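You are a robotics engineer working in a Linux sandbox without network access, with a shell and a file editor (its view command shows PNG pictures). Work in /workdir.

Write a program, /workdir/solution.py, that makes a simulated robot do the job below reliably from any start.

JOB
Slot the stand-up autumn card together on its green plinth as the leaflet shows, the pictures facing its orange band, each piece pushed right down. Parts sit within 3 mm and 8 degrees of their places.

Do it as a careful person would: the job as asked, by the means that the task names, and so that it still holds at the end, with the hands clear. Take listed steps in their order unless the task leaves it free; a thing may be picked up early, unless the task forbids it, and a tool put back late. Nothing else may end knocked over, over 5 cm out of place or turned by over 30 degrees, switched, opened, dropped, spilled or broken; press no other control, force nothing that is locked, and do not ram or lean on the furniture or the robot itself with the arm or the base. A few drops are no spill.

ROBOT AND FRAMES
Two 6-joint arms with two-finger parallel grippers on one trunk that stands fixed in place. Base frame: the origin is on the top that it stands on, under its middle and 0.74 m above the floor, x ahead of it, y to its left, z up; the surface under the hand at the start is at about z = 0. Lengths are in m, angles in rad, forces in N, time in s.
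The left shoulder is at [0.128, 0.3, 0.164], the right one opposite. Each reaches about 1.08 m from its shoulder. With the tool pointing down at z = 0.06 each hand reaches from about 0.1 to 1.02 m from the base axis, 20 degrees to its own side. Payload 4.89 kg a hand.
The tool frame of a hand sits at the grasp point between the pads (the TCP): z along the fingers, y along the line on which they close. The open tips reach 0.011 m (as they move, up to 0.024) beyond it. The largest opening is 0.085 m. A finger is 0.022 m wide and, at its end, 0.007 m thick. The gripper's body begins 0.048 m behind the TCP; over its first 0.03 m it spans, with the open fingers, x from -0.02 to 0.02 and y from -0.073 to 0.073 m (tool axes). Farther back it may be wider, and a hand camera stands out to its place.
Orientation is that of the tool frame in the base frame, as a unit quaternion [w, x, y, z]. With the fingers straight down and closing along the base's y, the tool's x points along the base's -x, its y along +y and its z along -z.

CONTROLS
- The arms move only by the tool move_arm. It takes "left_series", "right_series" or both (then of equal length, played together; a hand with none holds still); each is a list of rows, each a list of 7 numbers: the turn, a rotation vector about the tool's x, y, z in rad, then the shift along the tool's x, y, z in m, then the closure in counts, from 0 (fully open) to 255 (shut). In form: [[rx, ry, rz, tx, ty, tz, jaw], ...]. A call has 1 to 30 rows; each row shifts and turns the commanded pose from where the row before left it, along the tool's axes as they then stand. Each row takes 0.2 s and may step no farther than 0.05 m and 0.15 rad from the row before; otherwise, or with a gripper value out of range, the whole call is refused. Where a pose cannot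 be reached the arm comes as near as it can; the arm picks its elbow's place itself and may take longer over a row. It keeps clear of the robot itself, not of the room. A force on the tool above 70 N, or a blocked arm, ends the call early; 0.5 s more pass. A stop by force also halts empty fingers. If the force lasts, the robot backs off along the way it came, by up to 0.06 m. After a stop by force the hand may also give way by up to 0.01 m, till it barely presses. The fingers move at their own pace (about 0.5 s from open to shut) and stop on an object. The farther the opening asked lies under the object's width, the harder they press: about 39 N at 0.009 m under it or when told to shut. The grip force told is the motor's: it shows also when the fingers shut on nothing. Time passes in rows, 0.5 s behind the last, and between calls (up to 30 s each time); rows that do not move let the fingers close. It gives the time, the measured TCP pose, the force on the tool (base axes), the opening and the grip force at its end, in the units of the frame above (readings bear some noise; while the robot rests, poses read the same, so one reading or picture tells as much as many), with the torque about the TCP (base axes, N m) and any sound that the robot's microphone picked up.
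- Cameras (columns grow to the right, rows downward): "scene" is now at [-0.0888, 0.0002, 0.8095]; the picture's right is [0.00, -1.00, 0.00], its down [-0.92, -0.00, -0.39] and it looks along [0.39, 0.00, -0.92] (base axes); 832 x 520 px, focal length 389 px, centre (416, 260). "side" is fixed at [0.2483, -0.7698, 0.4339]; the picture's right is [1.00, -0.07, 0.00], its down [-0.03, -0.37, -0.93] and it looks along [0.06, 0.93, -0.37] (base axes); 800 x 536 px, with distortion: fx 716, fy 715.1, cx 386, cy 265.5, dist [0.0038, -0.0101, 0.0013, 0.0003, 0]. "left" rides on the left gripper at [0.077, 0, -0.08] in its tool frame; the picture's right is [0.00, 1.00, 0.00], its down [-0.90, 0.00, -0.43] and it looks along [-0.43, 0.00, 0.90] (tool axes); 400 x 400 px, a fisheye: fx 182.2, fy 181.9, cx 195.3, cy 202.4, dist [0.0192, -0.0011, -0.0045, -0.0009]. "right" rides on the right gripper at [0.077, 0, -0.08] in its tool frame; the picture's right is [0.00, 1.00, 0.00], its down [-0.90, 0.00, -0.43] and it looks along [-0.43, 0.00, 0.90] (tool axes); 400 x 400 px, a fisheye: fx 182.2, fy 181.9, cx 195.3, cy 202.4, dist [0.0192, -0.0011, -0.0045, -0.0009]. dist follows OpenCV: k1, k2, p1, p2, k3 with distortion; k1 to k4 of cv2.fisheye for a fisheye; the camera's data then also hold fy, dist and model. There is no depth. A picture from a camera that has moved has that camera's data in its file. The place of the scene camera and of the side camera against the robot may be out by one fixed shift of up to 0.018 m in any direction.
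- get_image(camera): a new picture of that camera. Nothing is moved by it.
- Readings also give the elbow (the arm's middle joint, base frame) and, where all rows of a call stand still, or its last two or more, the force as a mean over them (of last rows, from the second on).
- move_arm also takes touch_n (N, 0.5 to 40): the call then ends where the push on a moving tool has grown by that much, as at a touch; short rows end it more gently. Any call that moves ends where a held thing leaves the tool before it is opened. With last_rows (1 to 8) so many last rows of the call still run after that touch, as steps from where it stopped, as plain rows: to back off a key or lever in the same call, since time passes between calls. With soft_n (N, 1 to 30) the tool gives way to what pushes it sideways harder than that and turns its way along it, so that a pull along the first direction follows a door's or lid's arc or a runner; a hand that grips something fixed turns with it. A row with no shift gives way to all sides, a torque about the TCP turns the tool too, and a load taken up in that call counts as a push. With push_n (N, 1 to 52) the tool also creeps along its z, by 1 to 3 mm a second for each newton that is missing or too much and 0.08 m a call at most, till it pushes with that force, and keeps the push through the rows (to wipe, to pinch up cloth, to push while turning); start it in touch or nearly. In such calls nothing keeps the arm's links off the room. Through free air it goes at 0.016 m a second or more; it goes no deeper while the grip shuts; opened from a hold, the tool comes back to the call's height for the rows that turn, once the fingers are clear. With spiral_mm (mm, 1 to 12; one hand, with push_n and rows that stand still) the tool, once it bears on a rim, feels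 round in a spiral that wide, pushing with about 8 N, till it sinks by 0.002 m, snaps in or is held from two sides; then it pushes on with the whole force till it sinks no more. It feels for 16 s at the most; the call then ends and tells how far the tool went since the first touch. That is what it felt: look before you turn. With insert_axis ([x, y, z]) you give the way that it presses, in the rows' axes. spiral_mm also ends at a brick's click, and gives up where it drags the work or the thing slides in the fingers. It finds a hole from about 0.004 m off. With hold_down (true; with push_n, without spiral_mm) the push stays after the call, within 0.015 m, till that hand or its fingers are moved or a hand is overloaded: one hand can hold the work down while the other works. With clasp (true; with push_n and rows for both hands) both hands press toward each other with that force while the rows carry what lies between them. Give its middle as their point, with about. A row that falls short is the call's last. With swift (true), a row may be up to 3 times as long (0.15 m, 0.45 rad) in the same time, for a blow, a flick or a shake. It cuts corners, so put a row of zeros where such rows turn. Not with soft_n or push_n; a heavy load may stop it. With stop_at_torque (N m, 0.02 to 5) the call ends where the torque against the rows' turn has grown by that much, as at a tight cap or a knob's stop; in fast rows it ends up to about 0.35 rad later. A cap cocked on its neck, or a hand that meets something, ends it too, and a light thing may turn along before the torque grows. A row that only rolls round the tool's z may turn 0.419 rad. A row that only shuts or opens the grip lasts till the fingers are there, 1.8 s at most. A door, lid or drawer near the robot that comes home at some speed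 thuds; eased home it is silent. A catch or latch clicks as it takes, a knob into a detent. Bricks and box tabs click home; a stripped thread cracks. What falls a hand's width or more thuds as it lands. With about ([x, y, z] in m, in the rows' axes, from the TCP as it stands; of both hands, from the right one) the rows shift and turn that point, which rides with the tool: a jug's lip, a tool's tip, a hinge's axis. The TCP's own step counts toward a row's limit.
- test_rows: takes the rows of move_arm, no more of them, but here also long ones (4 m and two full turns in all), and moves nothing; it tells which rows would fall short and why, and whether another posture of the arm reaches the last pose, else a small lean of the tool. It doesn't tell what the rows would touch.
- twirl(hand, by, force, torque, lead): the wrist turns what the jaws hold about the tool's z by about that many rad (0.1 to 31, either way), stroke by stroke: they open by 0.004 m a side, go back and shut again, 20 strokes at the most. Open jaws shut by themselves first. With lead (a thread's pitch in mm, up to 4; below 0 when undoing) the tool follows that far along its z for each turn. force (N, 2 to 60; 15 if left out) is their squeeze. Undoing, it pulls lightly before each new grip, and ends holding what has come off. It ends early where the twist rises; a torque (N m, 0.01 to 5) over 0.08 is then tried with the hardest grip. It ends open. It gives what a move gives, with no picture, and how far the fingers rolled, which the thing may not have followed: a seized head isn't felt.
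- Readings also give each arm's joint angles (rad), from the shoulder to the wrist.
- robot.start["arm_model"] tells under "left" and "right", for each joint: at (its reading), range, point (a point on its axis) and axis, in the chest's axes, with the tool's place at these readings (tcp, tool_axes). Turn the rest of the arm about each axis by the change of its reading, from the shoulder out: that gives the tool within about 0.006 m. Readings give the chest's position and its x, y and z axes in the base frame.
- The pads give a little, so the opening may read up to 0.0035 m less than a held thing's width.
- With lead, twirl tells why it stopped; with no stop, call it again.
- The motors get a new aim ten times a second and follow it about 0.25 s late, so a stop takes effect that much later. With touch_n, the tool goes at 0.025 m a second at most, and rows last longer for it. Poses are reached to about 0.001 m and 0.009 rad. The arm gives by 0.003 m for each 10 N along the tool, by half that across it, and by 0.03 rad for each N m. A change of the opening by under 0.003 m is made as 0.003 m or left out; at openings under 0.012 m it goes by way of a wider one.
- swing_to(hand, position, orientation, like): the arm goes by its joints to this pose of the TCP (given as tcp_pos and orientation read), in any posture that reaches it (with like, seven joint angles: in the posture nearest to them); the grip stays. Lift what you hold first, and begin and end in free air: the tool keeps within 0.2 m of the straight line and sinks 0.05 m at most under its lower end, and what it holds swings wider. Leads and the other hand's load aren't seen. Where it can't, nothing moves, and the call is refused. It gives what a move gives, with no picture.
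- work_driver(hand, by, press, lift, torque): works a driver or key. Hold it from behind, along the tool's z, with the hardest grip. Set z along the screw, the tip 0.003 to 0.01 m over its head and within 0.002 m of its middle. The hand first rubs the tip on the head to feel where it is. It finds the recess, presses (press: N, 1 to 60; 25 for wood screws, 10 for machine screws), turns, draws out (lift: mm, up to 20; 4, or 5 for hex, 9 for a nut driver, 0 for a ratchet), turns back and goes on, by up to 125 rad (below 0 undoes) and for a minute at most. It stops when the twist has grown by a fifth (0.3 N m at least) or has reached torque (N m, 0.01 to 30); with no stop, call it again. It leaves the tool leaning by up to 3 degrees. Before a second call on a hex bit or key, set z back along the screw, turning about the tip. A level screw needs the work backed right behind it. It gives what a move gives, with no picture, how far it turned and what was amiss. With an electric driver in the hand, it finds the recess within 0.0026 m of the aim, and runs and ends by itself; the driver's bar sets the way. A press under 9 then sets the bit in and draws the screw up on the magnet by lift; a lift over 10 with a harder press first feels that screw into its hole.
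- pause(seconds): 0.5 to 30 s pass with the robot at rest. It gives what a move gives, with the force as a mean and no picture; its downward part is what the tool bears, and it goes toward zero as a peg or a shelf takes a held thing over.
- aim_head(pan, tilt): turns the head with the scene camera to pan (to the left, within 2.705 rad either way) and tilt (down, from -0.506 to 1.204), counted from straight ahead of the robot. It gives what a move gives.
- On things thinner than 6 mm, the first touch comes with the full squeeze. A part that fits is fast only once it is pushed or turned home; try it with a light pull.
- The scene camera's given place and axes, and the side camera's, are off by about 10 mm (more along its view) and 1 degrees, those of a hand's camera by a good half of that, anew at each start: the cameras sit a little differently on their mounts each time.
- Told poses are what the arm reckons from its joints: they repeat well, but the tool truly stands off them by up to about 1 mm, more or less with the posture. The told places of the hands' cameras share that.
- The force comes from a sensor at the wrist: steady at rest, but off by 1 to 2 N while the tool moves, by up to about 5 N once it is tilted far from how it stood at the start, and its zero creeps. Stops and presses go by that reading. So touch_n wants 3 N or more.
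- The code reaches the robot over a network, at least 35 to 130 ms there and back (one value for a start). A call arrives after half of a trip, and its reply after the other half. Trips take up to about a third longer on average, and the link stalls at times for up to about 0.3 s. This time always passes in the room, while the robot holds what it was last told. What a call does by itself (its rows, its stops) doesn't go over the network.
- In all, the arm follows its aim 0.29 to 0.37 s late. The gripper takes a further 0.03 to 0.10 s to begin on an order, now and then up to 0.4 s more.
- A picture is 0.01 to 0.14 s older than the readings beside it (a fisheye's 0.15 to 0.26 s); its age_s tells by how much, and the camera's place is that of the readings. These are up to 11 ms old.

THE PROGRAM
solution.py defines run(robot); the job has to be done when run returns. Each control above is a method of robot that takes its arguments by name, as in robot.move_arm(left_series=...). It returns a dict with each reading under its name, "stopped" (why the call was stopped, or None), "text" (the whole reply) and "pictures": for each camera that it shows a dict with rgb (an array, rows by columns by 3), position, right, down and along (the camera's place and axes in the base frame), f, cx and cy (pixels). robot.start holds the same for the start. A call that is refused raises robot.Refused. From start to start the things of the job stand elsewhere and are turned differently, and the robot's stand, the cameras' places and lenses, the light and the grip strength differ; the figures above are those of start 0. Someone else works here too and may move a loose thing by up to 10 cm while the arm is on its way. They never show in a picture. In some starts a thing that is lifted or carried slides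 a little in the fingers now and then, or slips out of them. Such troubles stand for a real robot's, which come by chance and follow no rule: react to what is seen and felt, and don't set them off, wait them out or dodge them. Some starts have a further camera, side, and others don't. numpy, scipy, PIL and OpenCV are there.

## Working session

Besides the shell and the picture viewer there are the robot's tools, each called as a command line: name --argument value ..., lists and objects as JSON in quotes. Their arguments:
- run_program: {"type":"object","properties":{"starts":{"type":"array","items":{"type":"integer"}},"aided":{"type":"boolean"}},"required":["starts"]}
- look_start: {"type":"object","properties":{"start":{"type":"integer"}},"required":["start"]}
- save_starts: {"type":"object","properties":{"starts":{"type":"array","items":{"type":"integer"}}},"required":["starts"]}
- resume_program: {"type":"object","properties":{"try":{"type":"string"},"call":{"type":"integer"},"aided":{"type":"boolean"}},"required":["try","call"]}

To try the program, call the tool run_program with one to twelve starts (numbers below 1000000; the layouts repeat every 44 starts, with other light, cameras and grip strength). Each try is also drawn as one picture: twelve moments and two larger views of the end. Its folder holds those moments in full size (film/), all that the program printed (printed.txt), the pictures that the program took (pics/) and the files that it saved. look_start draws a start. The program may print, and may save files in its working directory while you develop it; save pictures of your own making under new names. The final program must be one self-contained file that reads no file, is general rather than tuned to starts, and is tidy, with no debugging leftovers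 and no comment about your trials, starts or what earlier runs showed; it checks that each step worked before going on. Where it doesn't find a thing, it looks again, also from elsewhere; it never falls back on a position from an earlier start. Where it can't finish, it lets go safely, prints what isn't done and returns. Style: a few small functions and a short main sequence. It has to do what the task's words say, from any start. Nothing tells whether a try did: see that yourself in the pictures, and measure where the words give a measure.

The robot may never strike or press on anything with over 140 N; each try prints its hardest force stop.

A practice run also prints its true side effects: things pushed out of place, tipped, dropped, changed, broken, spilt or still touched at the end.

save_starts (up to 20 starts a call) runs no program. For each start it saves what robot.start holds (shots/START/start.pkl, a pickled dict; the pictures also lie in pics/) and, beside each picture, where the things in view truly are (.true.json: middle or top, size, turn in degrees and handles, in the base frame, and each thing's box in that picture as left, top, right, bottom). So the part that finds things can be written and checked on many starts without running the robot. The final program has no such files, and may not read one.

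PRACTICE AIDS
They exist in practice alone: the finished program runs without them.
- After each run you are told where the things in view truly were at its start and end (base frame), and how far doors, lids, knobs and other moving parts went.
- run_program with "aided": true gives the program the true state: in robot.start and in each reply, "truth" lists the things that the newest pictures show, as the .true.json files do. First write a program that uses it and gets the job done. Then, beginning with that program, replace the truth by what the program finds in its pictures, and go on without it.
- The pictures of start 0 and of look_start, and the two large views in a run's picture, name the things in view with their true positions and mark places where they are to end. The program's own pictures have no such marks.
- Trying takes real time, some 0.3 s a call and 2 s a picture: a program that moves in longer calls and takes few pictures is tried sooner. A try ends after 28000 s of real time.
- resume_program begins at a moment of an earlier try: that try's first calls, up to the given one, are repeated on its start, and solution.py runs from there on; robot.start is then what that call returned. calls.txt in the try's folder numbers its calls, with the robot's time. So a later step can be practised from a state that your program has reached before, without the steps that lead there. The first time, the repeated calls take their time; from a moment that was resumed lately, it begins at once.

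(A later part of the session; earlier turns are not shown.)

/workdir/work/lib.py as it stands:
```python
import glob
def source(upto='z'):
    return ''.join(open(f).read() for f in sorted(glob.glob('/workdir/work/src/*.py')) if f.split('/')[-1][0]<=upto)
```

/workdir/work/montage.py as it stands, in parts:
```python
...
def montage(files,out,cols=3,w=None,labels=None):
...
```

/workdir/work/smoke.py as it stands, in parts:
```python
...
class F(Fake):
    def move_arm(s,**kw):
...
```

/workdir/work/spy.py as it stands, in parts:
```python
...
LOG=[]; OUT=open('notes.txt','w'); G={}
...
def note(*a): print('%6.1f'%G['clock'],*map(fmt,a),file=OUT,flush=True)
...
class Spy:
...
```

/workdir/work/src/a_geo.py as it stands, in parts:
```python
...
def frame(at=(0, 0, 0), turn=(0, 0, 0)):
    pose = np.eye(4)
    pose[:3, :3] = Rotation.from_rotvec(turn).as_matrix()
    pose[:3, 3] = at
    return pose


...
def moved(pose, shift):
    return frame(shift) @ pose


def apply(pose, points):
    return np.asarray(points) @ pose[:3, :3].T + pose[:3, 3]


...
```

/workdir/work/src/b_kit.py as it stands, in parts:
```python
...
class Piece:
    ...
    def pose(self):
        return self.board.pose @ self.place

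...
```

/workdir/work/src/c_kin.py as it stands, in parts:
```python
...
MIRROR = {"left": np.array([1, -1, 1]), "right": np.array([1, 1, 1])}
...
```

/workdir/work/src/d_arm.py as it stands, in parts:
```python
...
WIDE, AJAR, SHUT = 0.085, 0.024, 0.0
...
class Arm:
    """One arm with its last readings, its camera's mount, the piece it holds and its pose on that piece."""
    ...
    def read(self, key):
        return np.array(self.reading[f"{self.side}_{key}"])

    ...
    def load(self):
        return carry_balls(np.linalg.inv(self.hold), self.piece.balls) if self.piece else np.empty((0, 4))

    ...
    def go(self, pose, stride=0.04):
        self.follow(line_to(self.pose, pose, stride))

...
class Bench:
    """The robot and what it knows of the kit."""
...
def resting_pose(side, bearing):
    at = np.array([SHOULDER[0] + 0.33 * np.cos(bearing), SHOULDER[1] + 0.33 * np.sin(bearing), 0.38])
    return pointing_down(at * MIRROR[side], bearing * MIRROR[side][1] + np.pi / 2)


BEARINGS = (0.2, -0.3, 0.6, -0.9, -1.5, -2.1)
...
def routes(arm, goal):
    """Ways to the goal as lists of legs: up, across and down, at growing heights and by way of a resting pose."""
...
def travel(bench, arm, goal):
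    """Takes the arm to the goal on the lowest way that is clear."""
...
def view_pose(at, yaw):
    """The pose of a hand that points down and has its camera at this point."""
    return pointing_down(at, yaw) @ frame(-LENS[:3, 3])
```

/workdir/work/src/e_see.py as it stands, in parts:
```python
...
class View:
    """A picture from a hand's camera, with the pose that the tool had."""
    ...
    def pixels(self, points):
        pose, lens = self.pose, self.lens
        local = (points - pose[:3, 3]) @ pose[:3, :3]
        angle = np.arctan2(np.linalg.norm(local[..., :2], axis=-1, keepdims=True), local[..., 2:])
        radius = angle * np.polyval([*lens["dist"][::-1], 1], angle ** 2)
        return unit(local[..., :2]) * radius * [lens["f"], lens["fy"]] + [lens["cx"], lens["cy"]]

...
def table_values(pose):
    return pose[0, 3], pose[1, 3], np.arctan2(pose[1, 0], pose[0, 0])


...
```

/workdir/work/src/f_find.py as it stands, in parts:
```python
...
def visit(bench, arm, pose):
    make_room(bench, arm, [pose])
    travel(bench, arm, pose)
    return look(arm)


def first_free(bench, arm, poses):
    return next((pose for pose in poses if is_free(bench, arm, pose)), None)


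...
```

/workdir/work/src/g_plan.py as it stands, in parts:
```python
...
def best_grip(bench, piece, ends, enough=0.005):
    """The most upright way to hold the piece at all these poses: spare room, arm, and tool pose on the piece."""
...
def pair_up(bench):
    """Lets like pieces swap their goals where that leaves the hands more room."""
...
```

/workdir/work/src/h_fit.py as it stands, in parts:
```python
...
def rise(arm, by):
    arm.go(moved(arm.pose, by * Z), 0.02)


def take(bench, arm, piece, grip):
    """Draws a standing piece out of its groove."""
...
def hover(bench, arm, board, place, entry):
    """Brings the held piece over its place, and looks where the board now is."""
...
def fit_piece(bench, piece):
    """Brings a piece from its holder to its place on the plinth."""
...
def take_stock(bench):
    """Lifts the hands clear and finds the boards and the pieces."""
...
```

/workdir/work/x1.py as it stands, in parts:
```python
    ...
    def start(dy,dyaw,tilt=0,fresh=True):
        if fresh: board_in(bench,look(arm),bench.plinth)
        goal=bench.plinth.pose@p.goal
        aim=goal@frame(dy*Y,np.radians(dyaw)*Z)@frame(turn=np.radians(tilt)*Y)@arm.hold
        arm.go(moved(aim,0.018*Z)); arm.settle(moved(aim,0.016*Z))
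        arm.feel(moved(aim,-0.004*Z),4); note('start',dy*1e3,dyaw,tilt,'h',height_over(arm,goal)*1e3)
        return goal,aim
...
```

```bash
cd /workdir/work; cat src/f_find.py src/g_plan.py src/h_fit.py
```

```text
# ---------------------------------------------------------------- finding the kit

SURVEY = (("right", -0.2), ("right", 0.0), ("left", 0.25), ("left", 0.55), ("left", 0.75), ("right", -0.45))


def visit(bench, arm, pose):
    make_room(bench, arm, [pose])
    travel(bench, arm, pose)
    return look(arm)


def first_free(bench, arm, poses):
    return next((pose for pose in poses if is_free(bench, arm, pose)), None)


def overlap(a, pose_a, b, pose_b):
    """Whether two boards at these poses would share ground."""
    boxes = [(tuple(pose[:2, 3]), tuple(board.size - 0.03), np.degrees(table_values(pose)[2]))
             for board, pose in ((a, pose_a), (b, pose_b))]
    return cv2.rotatedRectangleIntersection(*boxes)[0] != cv2.INTERSECT_NONE


def sightings(view, boards):
    """Where the view shows each board, as (merit, board, pose). A holder stays turned the way it was."""
    for board, (score, pose) in zip(boards, spot_boards(view, boards)):
        pose, _, (share,) = fit_mount([view], board, pose, np.empty((0, 4)), (4, 2, 1.5))
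        if board.name != "plinth" and board.pose is not None and board.pose[:3, 0] @ pose[:3, 0] < 0:
            pose = pose @ frame(turn=np.pi * Z)
        yield score * share, board, pose


def find_boards(bench):
    """Looks over the table from above till the plinth and both holders are found."""
    seen = []
    for count, (side, y) in enumerate(SURVEY, 1):
        arm = bench.arms[side]
        seen += sightings(visit(bench, arm, view_pose([0.25, y, 0.39 if arm.piece else 0.34], 0)), bench.boards)
        found = {}
        for merit, board, pose in sorted(seen, key=lambda sighting: -sighting[0]):
            if merit > 0.3 and board not in found and not any(overlap(board, pose, *other) for other in found.items()):
                found[board] = pose
        for board, pose in found.items():
            board.pose = pose
        if count >= 3 and len(found) == len(bench.boards):
            return
    raise Trouble("the plinth and its two holders were not all found")


def calibrate(bench, arm):
    """Finds how the camera sits on the hand, from views of the plinth with the hand turned."""
    plinth = bench.plinth
    poses = [view_pose(plinth.pose[:3, 3] + 0.23 * Z, yaw) for yaw in np.arange(12) * np.pi / 6]
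    poses = sorted((pose for pose in poses if is_free(bench, arm, pose)), key=lambda pose: joints_for(arm.side, pose)[5])
    if len(poses) < 4:
        return
    shifts = np.array([[0, 0, 0], [0, 0.07, 0], [0.05, 0, -0.03], [0, -0.07, 0], [0, 0, 0]])
    poses = [first_free(bench, arm, [poses[round(k)] @ frame(shift * way) for way in (1, [1, -1, 1], 0)])
             for k, shift in zip(np.linspace(0, len(poses) - 1, 5), shifts)]
    make_room(bench, arm, poses)
    views = [visit(bench, arm, pose) for pose in poses]
    pose, error, shares = fit_mount(views, plinth, plinth.pose, bench.standing(), (16, 10, 6, 3, 1.5, 1.5))
    if min(shares) < 0.7:
        raise Trouble(f"the {arm.side} camera's views of the plinth do not agree")
    plinth.pose, arm.mount, arm.calibrated = pose, arm.mount @ error, True


def views_round(bench, board, offsets, height=0.24):
    """Views of a board from before, above and behind it."""
    views, yaw = [], table_values(board.pose)[2]
    arms = sorted((arm for arm in bench.arms.values() if arm.calibrated),
                  key=lambda arm: board.pose[1, 3] * MIRROR[arm.side][1])
    for offset in offsets:
        poses = [view_pose(apply(board.pose, [0, offset, z]), yaw + k * np.pi / 4)
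                 for z in (height, height + 0.04) for k in (0, 4, 1, 3, 5, 7, 2, 6)]
        for arm in arms:
            pose = first_free(bench, arm, poses)
            if pose is not None:
                views.append(visit(bench, arm, pose))
                break
    return views


def board_in(bench, view, board):
    """Updates the board's pose from the view and returns it."""
    things = bench.standing()
    pose, share = max((fit_board(view, board, board.pose, things, reaches) for reaches in ((4, 2, 1.5), (12, 6, 3, 1.5))),
                      key=lambda found: found[1])
    if share < (0.5 if board.searched else 0.35):
        raise Trouble(f"the {board.name} is not where it was")
    board.pose = pose
    return pose


def groove_places(holder, piece, turn):
    foot = piece.outline[piece.outline[:, 1] < 0.009, 0]
    return np.array([frame(turn=turn * Z) @ frame((x, y, GROOVE)) for _, y, length in holder.slots
                     for x in np.arange(-length / 2 - foot.min() - 0.002, length / 2 - foot.max() + 0.003, 0.002)])


def sights_of(bench, views, but=None):
    return [(view, base, view.depths([bench.standing(but)])) for view, base in views]


def locate(bench, piece, views, reach=0.006):
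    """How far from its place the views (view, pose of its board) show the piece: shift along its foot, and lean."""
    steps = list(itertools.product(np.arange(-reach, reach + 1e-4, 0.0005), np.linspace(-0.07, 0.07, 15)))
    places = np.array([piece.place @ frame(x * X, lean * X) for x, lean in steps])
    foot = piece.height - 0.001 if piece.name == "banner" else piece.sunk
    scores = np.mean([rim_match(view, piece, base @ places, depths, foot)
                      for view, base, depths in sights_of(bench, views, piece)], 0)
    return np.average(steps, 0, np.exp(2 * (scores - scores.max())))


def sort_out(bench, views):
    """Gives each missing piece the best free place in the grooves, from the views of each holder."""
    lost, finds = missing(bench), []
    for holder in views:
        sights, facings = sights_of(bench, views[holder]), []
        for turn in (holder.facing,) if holder.searched else (0, np.pi):
            places = {piece: groove_places(holder, piece, turn) for piece in lost}
            scores = {piece: match(sights, piece, places[piece], 0.011) for piece in lost if len(places[piece])}
            facings.append((sum(score.max() for score in scores.values()), turn, places, scores))
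        _, holder.facing, places, scores = max(facings, key=lambda facing: facing[0])
        finds += [(score, piece, holder, place) for piece in scores for score, place in zip(scores[piece], places[piece])]
    for holder in views:
        holder.searched = True
    for score, piece, holder, place in sorted(finds, key=lambda find: -find[0]):
        if piece.board is None and score > 5 and gap(carry_balls(holder.pose @ place, piece.balls), bench.standing()) > 0:
            piece.board, piece.place = holder, place
    for piece in lost:
        if piece.board:
            piece.place = piece.place @ frame(locate(bench, piece, views[piece.board])[0] * X)


def search_holders(bench):
    """Finds the missing pieces that stand in the holders."""
    views = {}
    for holder in bench.holders:
        views[holder] = [(view, board_in(bench, view, holder))
                         for view in views_round(bench, holder, (-0.13, -0.05, 0.05, 0.13))]
    sort_out(bench, views)


# ---------------------------------------------------------------- planning

LEANS = (0, 0.15, -0.15, 0.3, -0.3, 0.45, -0.45, 0.6, -0.6)


def depth_of(piece):
    """How far below its top the fingertips take a piece."""
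    return min(0.022, 0.47 * piece.height)


def best_grip(bench, piece, ends, enough=0.005):
    """The most upright way to hold the piece at all these poses: spare room, arm, and tool pose on the piece."""
    things, best = bench.standing(but=piece), (-np.inf, None, None)
    arms = sorted(bench.arms.values(), key=lambda arm: ends[0][1, 3] * MIRROR[arm.side][1])
    for lean, arm, flip in itertools.product(LEANS, arms, (0, np.pi)):
        grip = pointing_down((piece.height - depth_of(piece)) * Z, flip, lean) @ frame(-TIP * Z)
        stances = [Stance(arm.side, moved(end @ grip, rise * Z)) for end in ends for rise in (0, 0.07, 0.14)]
        room = room_for(bench, arm, stances, things) - 0.001 * abs(lean)
        if room > best[0]:
            best = (room, arm, grip)
        if room >= enough - 0.001 * abs(lean):
            break
    return best


def pair_up(bench):
    """Lets like pieces swap their goals where that leaves the hands more room."""
    for a, b in itertools.combinations([piece for piece in bench.pieces if piece.board in bench.holders], 2):
        if a.name == b.name:
            straight, crossed = (min(best_grip(bench, piece, [piece.pose, bench.plinth.pose @ other.goal])[0]
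                                     for piece, other in zip((a, b), order)) for order in ((a, b), (b, a)))
            if crossed > straight:
                a.board, a.place, b.board, b.place = b.board, b.place, a.board, a.place


# ---------------------------------------------------------------- handling the pieces

def holds(arm):
    return 0.001 < arm.read("grip_width") < 0.006


def check_hold(arm):
    if not holds(arm):
        raise Trouble(f"the {arm.piece.name} is not in the {arm.side} hand")


def flattened(grip):
    """The tool's pose on a piece once the fingers have pressed it flat between them."""
    z = unit(grip[:3, 2] * [1, 0, 1])
    return axes_frame(grip[:3, 3] * [1, 0, 1], np.cross(np.sign(grip[1, 1]) * Y, z), z)


def rise(arm, by):
    arm.go(moved(arm.pose, by * Z), 0.02)


def take(bench, arm, piece, grip):
    """Draws a standing piece out of its groove."""
    arm.opening = AJAR
    poses = [piece.pose @ frame((0, y, z)) @ grip for z in (0.07, 0.1, 0.14) for y in (-0.05, 0.05, 0)]
    view = visit(bench, arm, next((pose for pose in poses if is_free(bench, arm, pose)), poses[-1]))
    base = board_in(bench, view, piece.board)
    score = match(sights_of(bench, [(view, base)], piece), piece, piece.place[None], piece.sunk)[0]
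    note("  shows", piece.name, score)
    if score < 0:
        piece.board = None
        raise Trouble(f"the {piece.name} is not where it was")
    make_room(bench, arm, [piece.pose @ grip])
    travel(bench, arm, moved(piece.pose @ grip, (depth_of(piece) + 0.012) * Z))
    if arm.feel(piece.pose @ grip, stride=0.004):
        raise Trouble(f"the fingers met something on their way to the {piece.name}")
    arm.grip(SHUT)
    arm.piece, arm.hold = piece, flattened(np.linalg.inv(piece.pose) @ arm.pose)
    piece.home, piece.board = (piece.board, piece.place), None
    check_hold(arm)
    rise(arm, 0.04)
    check_hold(arm)


def hover(bench, arm, board, place, entry):
    """Brings the held piece over its place, and looks where the board now is."""
    for _ in range(3):
        before = board.pose
        above = moved(before @ place @ arm.hold, (entry + 0.03 - place[2, 3]) * Z)
        make_room(bench, arm, [above, before @ place @ arm.hold])
        travel(bench, arm, above)
        view = look(arm)
        check_hold(arm)
        if distance(before, board_in(bench, view, board)) < 0.008:
            break
    return view


def lower(arm, goal, height=-0.006, force=6):
    """Lowers the held piece toward this height over the goal till it touches. Returns the height reached."""
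    arm.feel(moved(goal @ arm.hold, height * Z), force)
    check_hold(arm)
    note("  lower", arm.piece.name, (arm.pose[2, 3] - (goal @ arm.hold)[2, 3]) * 1e3)
    return arm.pose[2, 3] - (goal @ arm.hold)[2, 3]


def set_over(arm, goal, height):
    for _ in range(2):
        arm.go(moved(goal @ arm.hold, height * Z), 0.01)


def slot_in(bench, arm, board, place):
    """Pushes the held piece right down into a slot or groove. Returns whether it went in."""
    lead = board.top - place[2, 3]
    for _ in range(3):
        hover(bench, arm, board, place, board.top)
        goal = board.pose @ place
        set_over(arm, goal, lead + 0.012)
        first = last = lower(arm, goal)
        if first > 0.0015:
            rubbing = moved(goal @ arm.hold, (first - 0.0025) * Z)
            arm.play([moved(rubbing, goal[:3, 1] * 0.002 * np.sin(turn)) for turn in np.linspace(0, 2 * np.pi, 17)])
            last = lower(arm, goal, force=10)
        if last < 0.0015 or first - last > lead - 0.0015:
            return True
        rise(arm, lead + 0.006)
        beside = goal @ frame(0.006 * Y)
        set_over(arm, beside, last + lead + 0.006)
        arm.hold = moved(arm.hold, (lower(arm, beside) - lead) * Z)
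        rise(arm, 0.03)
    return False


def cross_lap(bench, arm, piece):
    """Slides the held piece down into the slots of those that it crosses. Returns how high it stays, or None."""
    plinth, backdrop = bench.plinth, next(piece for piece in bench.pieces if piece.name == "backdrop")
    lead, meet = piece.entry - piece.goal[2, 3], 0.064 if piece.name == "tree" else piece.entry
    for shift in 0.0025 * np.array([0 * X, Y, -Y, X, -X]):
        view = hover(bench, arm, plinth, piece.goal, piece.entry)
        lean = locate(bench, backdrop, [(view, plinth.pose)], 0)[1]
        note("  lean", np.degrees(lean))
        goal, aim = plinth.pose @ piece.goal, plinth.pose @ moved(piece.goal, shift - lean * (meet - 0.009) * Y)
        set_over(arm, aim, lead + 0.012)
        caught = meet - piece.goal[2, 3] - 0.006
        height = lower(arm, aim, caught)
        if height < caught + 0.002:
            arm.feel(moved(goal @ arm.hold, (caught - 0.002) * Z), 10, 0.001)
            height = lower(arm, goal, force=10)
            if height < 0.4 * lead:
                return height
        rise(arm, lead + 0.03 - height)
    return None


def release(arm, board, place):
    piece = arm.piece
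    arm.piece, piece.board, piece.place = None, board, place
    arm.grip(AJAR)
    rise(arm, depth_of(piece) + 0.015)


def put_back(bench, arm):
    """Stands the held piece in its groove again, to be taken anew."""
    piece = arm.piece
    holder, place = piece.home
    if not slot_in(bench, arm, holder, place):
        raise Trouble(f"the {piece.name} does not go back into its groove")
    release(arm, holder, place)
    views = [(view, board_in(bench, view, holder)) for view in views_round(bench, holder, (-0.13, -0.05, 0.05, 0.13))]
    piece.place = place @ frame(locate(bench, piece, views, 0.015)[0] * X)


def fit_piece(bench, piece):
    """Brings a piece from its holder to its place on the plinth."""
    arm = next((arm for arm in bench.arms.values() if arm.piece is piece), None)
    if arm is None:
        pair_up(bench)
        room, arm, grip = best_grip(bench, piece, [piece.pose, bench.plinth.pose @ piece.goal])
        note("PLAN", piece.name, arm.side, room * 1e3, np.arcsin(grip[0, 2]))
        if room < -0.01:
            raise Trouble(f"no way to bring the {piece.name} to its place")
        take(bench, arm, piece, grip)
    if piece.goal[2, 3] == SEAT:
        fitted = slot_in(bench, arm, bench.plinth, piece.goal)
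    else:
        fitted = cross_lap(bench, arm, piece) is not None
    if fitted:
        release(arm, bench.plinth, piece.goal)
    else:
        put_back(bench, arm)
        raise Trouble(f"the {piece.name} did not go into its place")


def take_stock(bench):
    """Lifts the hands clear and finds the boards and the pieces."""
    for arm in bench.arms.values():
        if arm.piece and not holds(arm):
            arm.piece = None
        if arm.opening == SHUT and not arm.piece:
            arm.grip(AJAR)
        rise(arm, max(0.3 - arm.pose[2, 3], 0))
    find_boards(bench)
    for arm in bench.arms.values():
        if not arm.calibrated:
            calibrate(bench, arm)
    if missing(bench):
        search_holders(bench)


def missing(bench):
    return [piece for piece in bench.pieces if piece.board is None and all(arm.piece is not piece for arm in bench.arms.values())]
```

```bash
cd /workdir/work; cat spy.py run1.py build.py off.py aid.py common.py smoke.py fake.py montage.py t9.py; ls ../runs | tail -40; ls ../runs/015_start4
```

```text
import pickle, traceback
LOG=[]; OUT=open('notes.txt','w'); G={}
def fmt(a):
    if isinstance(a,(float,np.floating)): return '%.2f'%a
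    if isinstance(a,np.ndarray): return np.array2string(a,precision=1,suppress_small=True)
    return str(a)
def note(*a): print('%6.1f'%G['clock'],*map(fmt,a),file=OUT,flush=True)
KEY={'plinth':'plinth','small holder':'small slotted','large holder':'large slotted'}
def wrap(a,m=360): return (a+m/2)%m-m/2
def compare(truth):
    b=G['bench']; out=[]
    for bd in b.boards:
        for t in truth:
            if KEY[bd.name] in t['name']:
                now=(*t['centre'][:2],t['yaw']); old=G.setdefault(bd.name,now); G[bd.name]=now
                if max(abs(now[0]-old[0]),abs(now[1]-old[1]))>0.0015 or abs(wrap(now[2]-old[2]))>1.5: out.append('MOVED %s %s -> %s'%(bd.name,old,now))
    for p in b.pieces:
        arm=[a for a in b.arms.values() if a.piece is p]
        if arm: pose=arm[0].pose@np.linalg.inv(arm[0].hold)
        elif p.board and p.board.pose is not None: pose=p.pose
        else: continue
        c=np.insert((p.outline.min(0)+p.outline.max(0))/2,1,0)
        ts=[(np.linalg.norm(d),d,t) for t in truth if p.name in t['name'] and t['size'][1]<0.005 for d in [apply(np.linalg.inv(pose),t['centre'])-c]]
        if not ts: continue
        n,d,t=min(ts,key=lambda x:x[0]); dy=wrap(t['yaw']-np.degrees(table_values(pose)[2]))
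        if n>0.05 and p.name in('acorn','tree') and not arm: continue
        key=(bool(arm),tuple(np.round(d/0.002)),round(dy/2),t['tilt']//2)
        if (arm or n>0.0035 or abs(dy)>2 or t['tilt']>4 or (p.board is b.plinth and p.height>0.09)) and (arm or G.get(p)!=key): G[p]=key; out.append('%s %s d=%s yaw%+.0f tilt%s z%s'%('HELD' if arm else 'OFF',p.name,fmt(d*1e3),dy,t['tilt'],t['foot_top_z']))
    for o in out: note(o)
class Spy:
    def __init__(s,robot): s.r=robot; s.start=robot.start; s.Refused=robot.Refused; G['clock']=0; G['n']=0
    def __getattr__(s,k):
        def call(**kw):
            r=getattr(s.r,k)(**kw); G['n']+=1; G['clock']=r.get('clock',G['clock'])
            if r.get('stopped') and 'as was asked' not in r['stopped']: note('STOP',G['n'],r['stopped'])
            if 'microphone' in r['text'] or r.get('sound'): note('SOUND',G['n'],r.get('sound') or r['text'][-150:])
            if k=='get_image':
                a=G['bench'].arms.get(kw['camera'])
                if a: LOG.append(dict(n=G['n'],side=a.side,picture=r['pictures'][a.side],reading={k:v for k,v in a.reading.items() if k not in('pictures','truth')},truth=r.get('truth'),opening=a.opening,mount=a.mount,
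                    piece=a.piece and G['bench'].pieces.index(a.piece),hold=a.hold,boards=[(b.pose,b.searched) for b in G['bench'].boards],pieces=[(p.board and G['bench'].boards.index(p.board),p.place) for p in G['bench'].pieces]))
                if r.get('truth'): compare(r['truth'])
            return r
        return call
_board_in=board_in
def board_in(bench,view,board):
    old=board.pose
    try: return _board_in(bench,view,board)
    finally: note('  see',G['n'],board.name,fit_board(view,board,board.pose,bench.standing(),(1.5,))[1],np.array(table_values(np.linalg.inv(old)@board.pose))*[1e3,1e3,57.3])
def restore(robot,run,n):
    L=pickle.load(open(f'/workdir/runs/{run}/log.pkl','rb')); e=[l for l in L if l['n']<=n][-1]
    robot=Spy(robot); G['bench']=b=Bench(robot); G['n']=n; r=robot.pause(seconds=0.5)
    for a in b.arms.values():
        a.reading=r; l=[l for l in L if l['side']==a.side][-1]; a.mount=l['mount']; a.calibrated=not np.allclose(a.mount,np.eye(4))
        w=float(a.read('grip_width')); a.opening=WIDE if w>0.06 else AJAR if w>0.015 else SHUT
    for bd,(p,s) in zip(b.boards,e['boards']): bd.pose,bd.searched=p,s
    for p,(k,pl) in zip(b.pieces,e['pieces']):
        p.board,p.place=(None if k is None else b.boards[k]),pl
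        if k==0: p.place=p.goal
    if e['piece'] is not None: a=b.arms[e['side']]; a.piece,a.hold=b.pieces[e['piece']],e['hold']
    return robot,b,b.arms[e['side']]
def run(robot):
    robot=Spy(robot); G['bench']=bench=Bench(robot)
    try:
        for arm in bench.arms.values():
            arm.go(moved(arm.pose, (0.38 - arm.pose[2, 3]) * Z))
            arm.go(moved(arm.pose, min(0, 0.45 - arm.pose[0, 3]) * X))
        for arm in bench.arms.values(): travel(bench, arm, resting_pose(arm.side, BEARINGS[0]))
        for attempt in range(4):
            try:
                take_stock(bench)
                note('boards',*[np.array(table_values(b.pose))*[1e3,1e3,57.3] for b in bench.boards])
                if missing(bench): note('MISSING',[p.name for p in missing(bench)]); break
                for p in bench.pieces:
                    if p.board is not bench.plinth: fit_piece(bench,p)
                views_round(bench,bench.plinth,(-0.14,0.0,0.12),0.28)
                break
            except Trouble as e:
                note('TROUBLE',G['n'],e)
                robot.get_image(camera='scene')
        for arm in bench.arms.values(): arm.piece or travel(bench,arm,resting_pose(arm.side,-0.3))
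        robot.get_image(camera='scene')
    except Exception: note(traceback.format_exc())
    note('END',G['n'],sum(p.board is bench.plinth for p in bench.pieces))
    pickle.dump(LOG,open('log.pkl','wb'))
import sys; sys.path.insert(0,'/workdir/work')
from lib import source
upto=sys.argv[1]; s=source(upto)
for f in sys.argv[2:]: s+='\n\n'+open('/workdir/work/'+f).read()
open('/workdir/solution.py','w').write(s); compile(s,'solution.py','exec'); print(len(s.splitlines()),'lines')
# offline access to logged pictures
import sys; sys.path.insert(0,'/workdir/work')
from lib import source; exec(source()); exec(open('/workdir/work/aid.py').read())
from common import things,start
import time
def load(run):
    L=pickle.load(open(f'/workdir/runs/{run}/log.pkl','rb')); s=int(run.split('start')[1])
    class R: start=L[0][3]
    bench=Bench(R); from_truth(bench,[t for l in L[::-1] for t in (l[4] or [])]+things(s%44))
    V=[]
    for tag,side,c,rd,tr in L:
        a=bench.arms[side]; a.reading=rd; a.opening=round(float(a.read('grip_width')),3); v=View(a,c); v.tag=tag; V.append(v)
    return bench,V
def diff(a,b,sym=False):
    d=np.array(table_values(np.linalg.inv(b)@a)); m=np.pi if sym else 2*np.pi
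    d[2]=(d[2]+m/2)%m-m/2
    return d*[1e3,1e3,180/np.pi]
RUNS=['011_start%d'%s for s in(0,1,2,4,8,10,26,27)]
def prepared(r):
    bench,V=load(r)
    for a in bench.arms.values():
        vs=[v for v in V if v.tag=='calib' and v.arm is a]
        if vs: p,a.mount,sh=fit_mount(vs,bench.plinth,bench.plinth.pose,np.empty((0,4)),(16,10,6,3,1.5,1.5)); a.calibrated=True
    return bench,V
import pickle
np.set_printoptions(precision=2,suppress=True,linewidth=160)
HOME={'small holder':[('acorn',-0.036,-0.07),('toadstool',-0.036,0),('acorn',0.04,0),('birch',-0.036,0.07),('beech',0.04,0.07)],
      'large holder':[('pumpkin',-0.045,-0.09),('maple',0.045,-0.09),('banner',0,-0.03),('tree',-0.05,0.03),('tree',0.05,0.03),('backdrop',0,0.09)]}
def from_truth(bench,T):
    pick=lambda n:[t for t in T if n in t['name']]
    for b,n in zip(bench.boards,('plinth','small slotted','large slotted')):
        t=pick(n)
        if t: b.pose=frame([*t[0]['centre'][:2],0],np.radians(t[0]['yaw'])*Z)
        else:
            for nm,*loc in HOME[b.name]:
                if nm not in('acorn','tree') and pick(nm):
                    t=pick(nm)[0]; b.pose=frame([*t['centre'][:2],0],np.radians(t['yaw'])*Z)@frame([-loc[0],-loc[1],0])
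    for b in bench.holders:
        b.searched=True
        for n,x,y in HOME[b.name]:
            p=[p for p in bench.pieces if p.name==n and p.board is None]
            if p and b.pose is not None: p[0].board=b; p[0].place=frame([x,y,GROOVE])
import json,glob,pickle,numpy as np
def things(s):
    th={}
    for f in glob.glob(f'/workdir/shots/{s}/pics/*.true.json'):
        for t in json.load(open(f))['things']:
            th[(t['name'],tuple(t['centre']))]=t
    return [th[k] for k in sorted(th)]
def start(s): return pickle.load(open(f'/workdir/shots/{s}/start.pkl','rb'))
# runs solution.py on the kinematic stand-in, with the seeing replaced by the truth
import sys,os; sys.path.insert(0,'/workdir/work')
from fake import *
os.chdir('/tmp'); G_={}; exec(open('/workdir/solution.py').read(),G_); exec(open('/workdir/work/aid.py').read(),G_)
globals().update({k:v for k,v in G_.items() if k[0]!='_'})
import random
class F(Fake):
    def move_arm(s,**kw):
        b=G_['G']['bench']; r=super().move_arm(**kw); r['text']=''
        for h in('left','right'):
            if h+'_series' in kw:
                a=b.arms[h]; jaw=kw[h+'_series'][-1][6]; r[h+'_grip_width']=0.003 if jaw==255 else 0.085*(1-jaw/255)
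                if a.piece and 'touch_n' in kw:
                    a.reading=r; z=(a.pose@np.linalg.inv(a.hold))[2,3]; floor=a.piece.goal[2,3]+(0.01 if random.random()<float(os.environ.get('P',0)) else 0)
                    if z<floor: r[h+'_tcp_pos'][2]+=floor-z; r['stopped']='as was asked'
        return r
    def pause(s,seconds): r=super().pause(seconds); r['text']=''; return r
    def get_image(s,camera): return {**super().get_image(camera),'text':''}
for n in map(int,sys.argv[1:]):
    def fb(b):
        if b.plinth.pose is None: G_['from_truth'](b,things(n))
    G_.update(find_boards=fb,board_in=lambda b,v,bd:bd.pose,fit_mount=lambda v,b,p,*a:(p,np.eye(4),[1]),match=lambda s,p,pl,f=0:np.ones(len(pl))*9,rim_match=lambda v,p,pl,*a:np.ones(len(pl)))
    f=F(n); G_['run'](f); print('start',n,f.calls,'calls',round(f.r['clock']),'s')
G_['OUT'].flush()
os.system('grep -v "  lower\|  shows\|  lean\|PLAN\|boards" /tmp/notes.txt | tail -40')
# a kinematic stand-in for the robot, to catch slips of the pen before a real try
import sys; sys.path.insert(0,'/workdir/work')
import numpy as np
from scipy.spatial.transform import Rotation as Rot
from common import things,start
class Fake:
    class Refused(Exception): pass
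    def __init__(s,n):
        s.start=dict(start(n)); s.start['truth']=things(n); s.r={k:v for k,v in s.start.items() if k!='pictures'}; s.calls=0
    def move_arm(s,**kw):
        s.r=dict(s.r); s.calls+=1
        for h in('left','right'):
            rows=kw.get(h+'_series')
            if rows is None: continue
            assert 1<=len(rows)<=30
            w,x,y,z=s.r[h+'_orientation']; R=Rot.from_quat([x,y,z,w]); p=np.array(s.r[h+'_tcp_pos'])
            for r in rows:
                assert np.linalg.norm(r[:3])<=0.15 and np.linalg.norm(r[3:6])<=0.05 and 0<=r[6]<=255,r
                p=p+R.apply(r[3:6]); R=R*Rot.from_rotvec(r[:3])
            s.r[h+'_tcp_pos']=p.tolist(); s.r[h+'_orientation']=R.as_quat()[[3,0,1,2]].tolist(); s.r['clock']+=0.2*len(rows)+0.5
        s.r['stopped']=None
        return s.r
    def pause(s,seconds): s.r=dict(s.r); s.r['clock']+=seconds; return s.r
    def test_rows(s,**kw): return {'text':'every row is in reach'}
    def get_image(s,camera): return {'pictures':s.start['pictures'],'truth':[]}
if __name__=='__main__':
    import os; os.chdir('/tmp'); G={}; exec(open('/workdir/solution.py').read(),G)
    for n in map(int,sys.argv[1:]): print('start',n); f=Fake(n); G['run'](f); print(f.calls,'calls')
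import sys
from PIL import Image, ImageDraw
def montage(files,out,cols=3,w=None,labels=None):
    ims=[Image.open(f).convert('RGB') if isinstance(f,str) else f for f in files]
    if w: ims=[i.resize((w,int(i.height*w/i.width)),Image.LANCZOS) for i in ims]
    W=max(i.width for i in ims);H=max(i.height for i in ims)
    rows=(len(ims)+cols-1)//cols
    M=Image.new('RGB',(W*cols,H*rows))
    d=ImageDraw.Draw(M)
    for k,i in enumerate(ims):
        M.paste(i,((k%cols)*W,(k//cols)*H))
        if labels: d.text(((k%cols)*W+4,(k//cols)*H+4),str(labels[k]),fill=(255,255,0),stroke_width=1,stroke_fill=(0,0,0))
    M.save(out)
if __name__=='__main__':
    montage(sys.argv[4:],sys.argv[1],int(sys.argv[2]),int(sys.argv[3]) or None,[f.split('/')[-1] for f in sys.argv[4:]])
import off; from off import *
def world(s):
    class R: start=start(s)
    b=Bench(R); from_truth(b,things(s))
    for a in b.arms.values():
        p=resting_pose(a.side,0.2); a.reading=dict(a.reading); a.reading[a.side+'_tcp_pos']=p[:3,3]; a.reading[a.side+'_orientation']=Rotation.from_matrix(p[:3,:3]).as_quat()[[3,0,1,2]]
    return b
if __name__=='__main__':
  for s in range(44):
    b=world(s); o=[]; t0=time.time()
    for p in b.pieces:
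        room,arm,g=best_grip(b,p,[p.pose,b.plinth.pose@p.goal])
        o.append(arm.side[0]+'%d'%round(abs(np.arcsin(g[0,2]))/0.15)+('' if room>0.004 else '(%.0f)'%(room*1e3)))
        p.board,p.place=b.plinth,p.goal
    print(s,np.array(table_values(b.plinth.pose)),*o,'%.1fs'%(time.time()-t0),flush=True)
004_start6
005_start0
006_start6
007_start6
008_start13
008_start24
009_start6
010_start3
011_start0
011_start1
011_start10
011_start2
011_start26
011_start27
011_start4
011_start8
012_start32
012_start37
013_start15
013_start3
014_start3
015_start0
015_start10
015_start11
015_start13
015_start16
015_start21
015_start24
015_start3
015_start4
015_start5
015_start7
015_start8
calls.txt
film
film.png
log.pkl
notes.txt
pics
printed.txt
solution.py
```

View /workdir/start0/pics/000_scene.png

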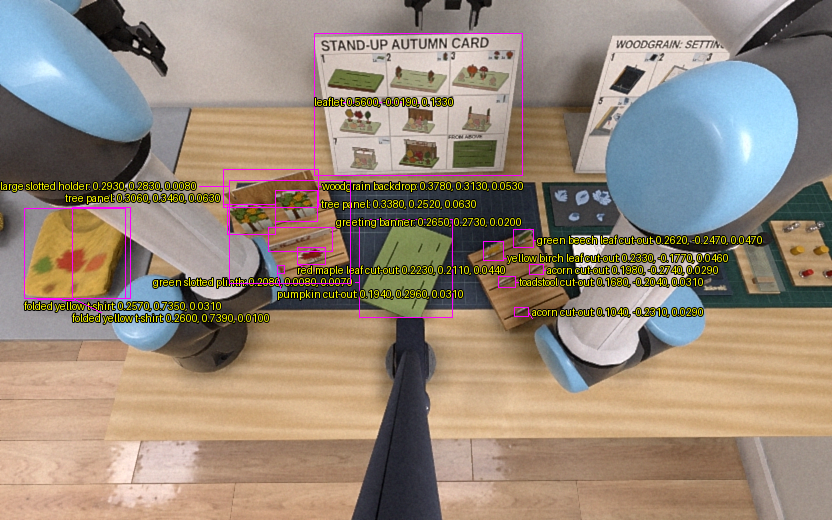

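```bash
cd /workdir/runs; for s in 4 7 16 21; do echo == $s; grep -n "STOP\|TROUBLE\|SOUND\|END" 015_start$s/notes.txt | cut -c1-170 | head -12; ls 015_start$s/pics | tail -2; done; cd /workdir/work; cat > t11.py <<'E'
import pickle,numpy as np
for s,n in((4,'banner'),(7,'beech'),(16,'pumpkin'),(21,'tree')):
    L=pickle.load(open(f'/workdir/runs/015_start{s}/log.pkl','rb'))
    for l in L[::-1]:
        t=[t for t in l['truth'] or [] if n in t['name']]
        if t: print(s,l['n'],t);break
E
python t11.py
```

```text
== 4
37: 271.4 STOP 154 stopped in row 3 (right hand): the held thing left the tool; the commanded pose is now the measured one
38: 271.4 TROUBLE 154 the right arm did not arrive: stopped in row 3 (right hand): the held thing left the tool; the commanded pose is now the measured one
103: 567.7 STOP 316 stopped in row 4 (left hand): the held thing left the tool; the commanded pose is now the measured one
104: 567.7 TROUBLE 316 the left arm did not arrive: stopped in row 4 (left hand): the held thing left the tool; the commanded pose is now the measured one
139: 640.7 TROUBLE 361 the banner is not where it was
165: 712.4 TROUBLE 404 the banner is not where it was
166: 719.4 END 408 10
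452_scene.json
452_scene.png
== 7
54: 390.4 STOP 209 stopped in row 26 (right hand): the held thing left the tool; the commanded pose is now the measured one
55: 390.4 TROUBLE 209 the right arm did not arrive: stopped in row 26 (right hand): the held thing left the tool; the commanded pose is now the measured one
74: 463.7 END 252 6
288_scene.json
288_scene.png
== 16
25: 222.5 STOP 120 stopped in row 3 (left hand): the held thing left the tool; the commanded pose is now the measured one
26: 222.5 TROUBLE 120 the left arm did not arrive: stopped in row 3 (left hand): the held thing left the tool; the commanded pose is now the measured one
43: 302.5 END 166 2
195_scene.json
195_scene.png
== 21
67: 423.3 STOP 239 stopped in row 7 (left hand): the held thing left the tool; the commanded pose is now the measured one
68: 423.3 TROUBLE 239 the left arm did not arrive: stopped in row 7 (left hand): the held thing left the tool; the commanded pose is now the measured one
93: 501.8 END 283 8
321_scene.json
321_scene.png
4 404 [{'name': 'greeting banner', 'centre': [0.291, 0.314, 0.03], 'size': [0.196, 0.003, 0.03], 'yaw': -64.0, 'tilt': 0, 'foot_top_z': [0.015, 0.045]}]
7 249 [{'name': 'green beech leaf cut-out', 'centre': [0.243, -0.173, 0.002], 'size': [0.035, 0.003, 0.084], 'yaw': 167.0, 'tilt': 90, 'foot_top_z': [0.0, 0.003]}, {'name': 'blue beech mask', 'centre': [0.44, -0.466, 0.016], 'size': [0.034, 0.037, 0.017], 'yaw': -80.0, 'tilt': 0, 'foot_top_z': [0.007, 0.024]}]
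16 163 [{'name': 'pumpkin cut-out', 'centre': [0.139, 0.318, 0.013], 'size': [0.046, 0.003, 0.053], 'yaw': -64.0, 'tilt': 115, 'foot_top_z': [-0.001, 0.026]}]
21 280 [{'name': 'tree panel', 'centre': [0.315, 0.275, 0.063], 'size': [0.061, 0.003, 0.116], 'yaw': -95.0, 'tilt': 0, 'foot_top_z': [0.005, 0.121]}, {'name': 'tree panel', 'centre': [0.374, 0.027, 0.042], 'size': [0.061, 0.003, 0.116], 'yaw': 10.0, 'tilt': 90, 'foot_top_z': [0.014, 0.069]}]
```

```bash
cd /workdir/work; cat > t12.py <<'E'
import pickle,numpy as np,sys
from lib import source; exec(source())
from montage import montage
from PIL import Image
ims=[];lab=[]
for s,n0,c in((4,316,[0.291,0.314,0.03]),(7,209,[0.243,-0.173,0.002]),(16,120,[0.139,0.318,0.013]),(21,239,[0.374,0.027,0.042])):
    L=pickle.load(open(f'/workdir/runs/015_start{s}/log.pkl','rb')); c=np.array(c)
    Ls=sorted([l for l in L if l['n']>n0],key=lambda l:np.linalg.norm(np.array(l['picture']['position'])-c))
    seen=[]
    for l in Ls:
        if any(np.linalg.norm(np.array(l['picture']['position'])-p)<0.02 for p in seen): continue
        seen.append(np.array(l['picture']['position']))
        class A: pass
        a=A(); a.read=lambda k:np.array(l['reading'][l['side']+'_'+k]); a.opening=l['opening']; a.load=np.empty((0,4)); a.mount=l['mount']
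        v=View(a,l['picture']); u=v.pixels(c)
        im=Image.fromarray(l['picture']['rgb']).crop((u[0]-65,u[1]-65,u[0]+65,u[1]+65)).resize((325,325),Image.BICUBIC)
        ims.append(im); lab.append('%d n%d %.2f'%(s,l['n'],np.linalg.norm(v.pose[:3,3]-c)))
        if len(seen)==4: break
montage(ims,'/tmp/m.png',4,None,lab)
E
python t12.py
```

```text
(no output)
```

View /tmp/m.png

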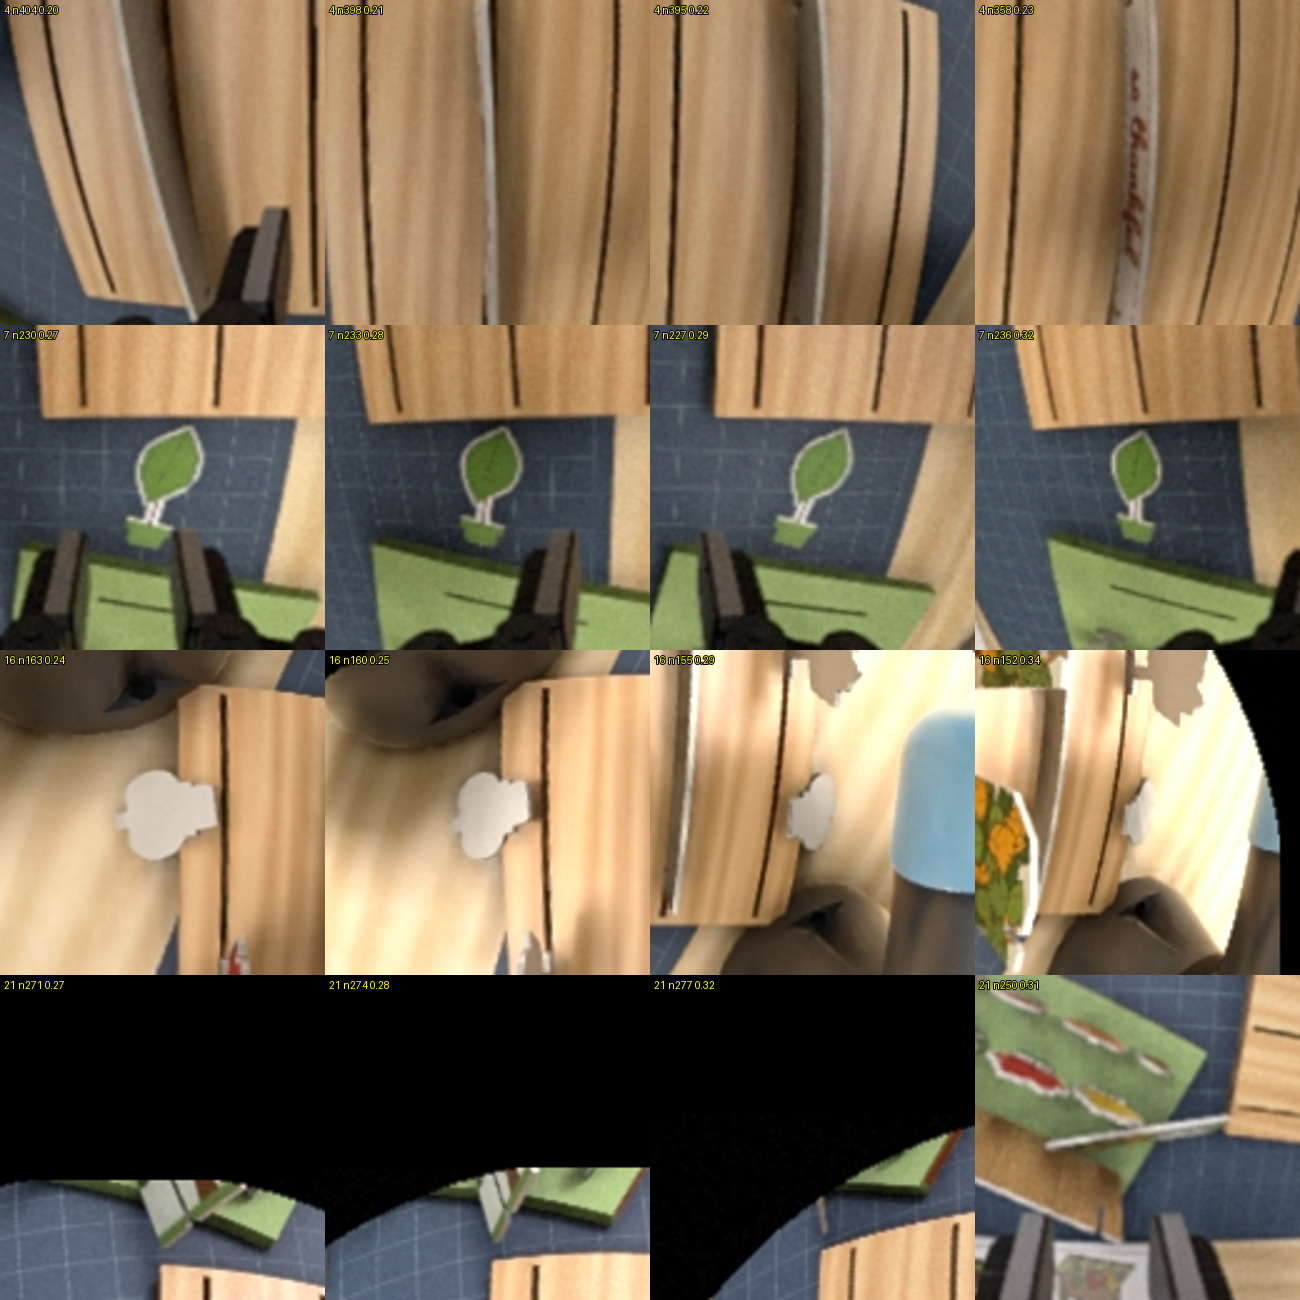

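```bash
cd /workdir/work; cat > x2.py <<'E'
import random
class Dropped(Exception): pass
_follow=Arm.follow
def follow(arm,poses):
    if arm.piece and G.get('drop') is not None and len(poses)>1:
        if G['drop']>=len(poses): G['drop']-=len(poses)
        else:
            k=G['drop']; G['drop']=None
            if k>26: _follow(arm,poses[:k-3]); poses=poses[k-3:]; k=3
            rows=arm.rows(poses[:k+3])
            for r in rows[k:]: r[6]=183
            arm.reading=arm.robot.move_arm(**{arm.side+'_series':rows}); arm.opening=AJAR
            raise Dropped()
    _follow(arm,poses)
Arm.follow=follow
def views_at(bench,pose,offsets,heights):
    views, yaw = [], table_values(pose)[2]
    arms = sorted((arm for arm in bench.arms.values() if arm.calibrated), key=lambda arm: pose[1, 3] * MIRROR[arm.side][1])
    for offset in offsets:
        poses = [view_pose(apply(pose, [0, offset*z, z]), yaw + k * np.pi / 4) for z in heights for k in (0, 4, 1, 3, 5, 7, 2, 6)]
        for arm in arms:
            p = first_free(bench, arm, poses)
            if p is not None:
                views.append(visit(bench, arm, p)); break
    return views
def run(robot):
    robot=Spy(robot); G['bench']=bench=Bench(robot); rng=random.Random(int(abs(robot.start['left_tcp_pos'][0])*1e5)); DROPS=[]; loose=[]
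    _standing=bench.standing; bench.standing=lambda but=None: np.vstack([_standing(but)]+loose)
    try:
        for arm in bench.arms.values():
            arm.go(moved(arm.pose, (0.38 - arm.pose[2, 3]) * Z))
            arm.go(moved(arm.pose, min(0, 0.45 - arm.pose[0, 3]) * X))
        for arm in bench.arms.values(): travel(bench, arm, resting_pose(arm.side, BEARINGS[0]))
        take_stock(bench); back=True
        for k,p in enumerate(bench.pieces):
            if p.board is None: continue
            drop=rng.random()<(0.45 if k<7 else 0.35 if k==7 else 0.7) or not back
            try:
                pair_up(bench)
                room, arm, grip = best_grip(bench, p, [p.pose, bench.plinth.pose @ p.goal])
                if room<-0.01: continue
                take(bench,arm,p,grip)
                if drop:
                    above=moved(bench.plinth.pose @ p.goal @ arm.hold,(p.entry+0.03-p.goal[2,3])*Z)
                    G['drop']=rng.randrange(sum(map(len,list(routes(arm,above))[1]))-2)
                    hover(bench,arm,bench.plinth,p.goal,p.entry); G['drop']=None; arm.grip(AJAR); raise Dropped()
                fit_piece(bench,p)
            except (Dropped,Trouble) as e:
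                G['drop']=None; note('DROP',G['n'],p.name,repr(e))
                if not arm.piece: 
                    if isinstance(e,Trouble): arm.grip(AJAR); rise(arm,0.05)
                    continue
                at=(arm.pose@np.linalg.inv(arm.hold)); arm.piece=None; arm.grip(AJAR)
                if k==7: back=False
                rise(arm,max(0.0,0.18-arm.pose[2,3])); d=dict(k=k,at=at,first=len(LOG)); c=at[:3,3]*[1,1,0]
                views_at(bench,frame(c),(-0.45,0,0.45),(0.24,0.28)); views_at(bench,frame(c,np.pi/2*Z),(-0.45,0.45),(0.24,0.28))
                d['second']=len(LOG)
                known=[q.pose[:3,3]+q.height/2*Z for q in bench.pieces if q.board and q.name==p.name]+[np.array(x['truth']['centre']) for x in DROPS if bench.pieces[x['k']].name==p.name]
                ts=[t for l in LOG[d['first']:] for t in l['truth'] if p.name in t['name'] and t['size'][1]<0.005 and all(np.linalg.norm(t['centre']-q)>0.015 for q in known)]
                if not ts: note('unseen'); continue
                d['truth']=t=ts[-1]; note('  at',c*1e3,at[2,3]*1e3,t); c=np.array(t['centre'])*[1,1,0]; top=t['foot_top_z'][1]
                h=[z for z in (0.15,0.19,0.24,0.28) if z>top+0.115]
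                views_at(bench,frame(c),(-0.5,0.5),h); views_at(bench,frame(c,np.pi/2*Z),(-0.5,0.5),h)
                d['end']=len(LOG); DROPS.append(d)
    except Exception: note(traceback.format_exc())
    note('END',G['n'],len(DROPS))
    pickle.dump(LOG,open('log.pkl','wb')); pickle.dump(DROPS,open('drops.pkl','wb'))
E
python build.py z spy.py x2.py; cat > /tmp/sm.py <<'E'
import re
s=open('/workdir/work/smoke.py').read().replace("tail -40","tail -30")
exec(s)
E
timeout 500 python smoke.py 3 2>&1 | tail -20
```

```text
1181 lines
/workdir/work/smoke.py:25: SyntaxWarning: invalid escape sequence '\|'
  os.system('grep -v "  lower\|  shows\|  lean\|PLAN\|boards" /tmp/notes.txt | tail -40')
  68.1 DROP 51 acorn Dropped()
  83.7 unseen
  97.7 DROP 77 acorn Dropped()
 110.9 unseen
 255.5 DROP 191 backdrop Dropped()
 268.3 unseen
 285.7 DROP 217 tree Dropped()
 297.9 unseen
 310.8 DROP 242 tree Dropped()
 324.2 unseen
 336.9 DROP 267 banner Dropped()
 350.3 unseen
 350.3 END 284 0
start 3 170 calls 350 s
```

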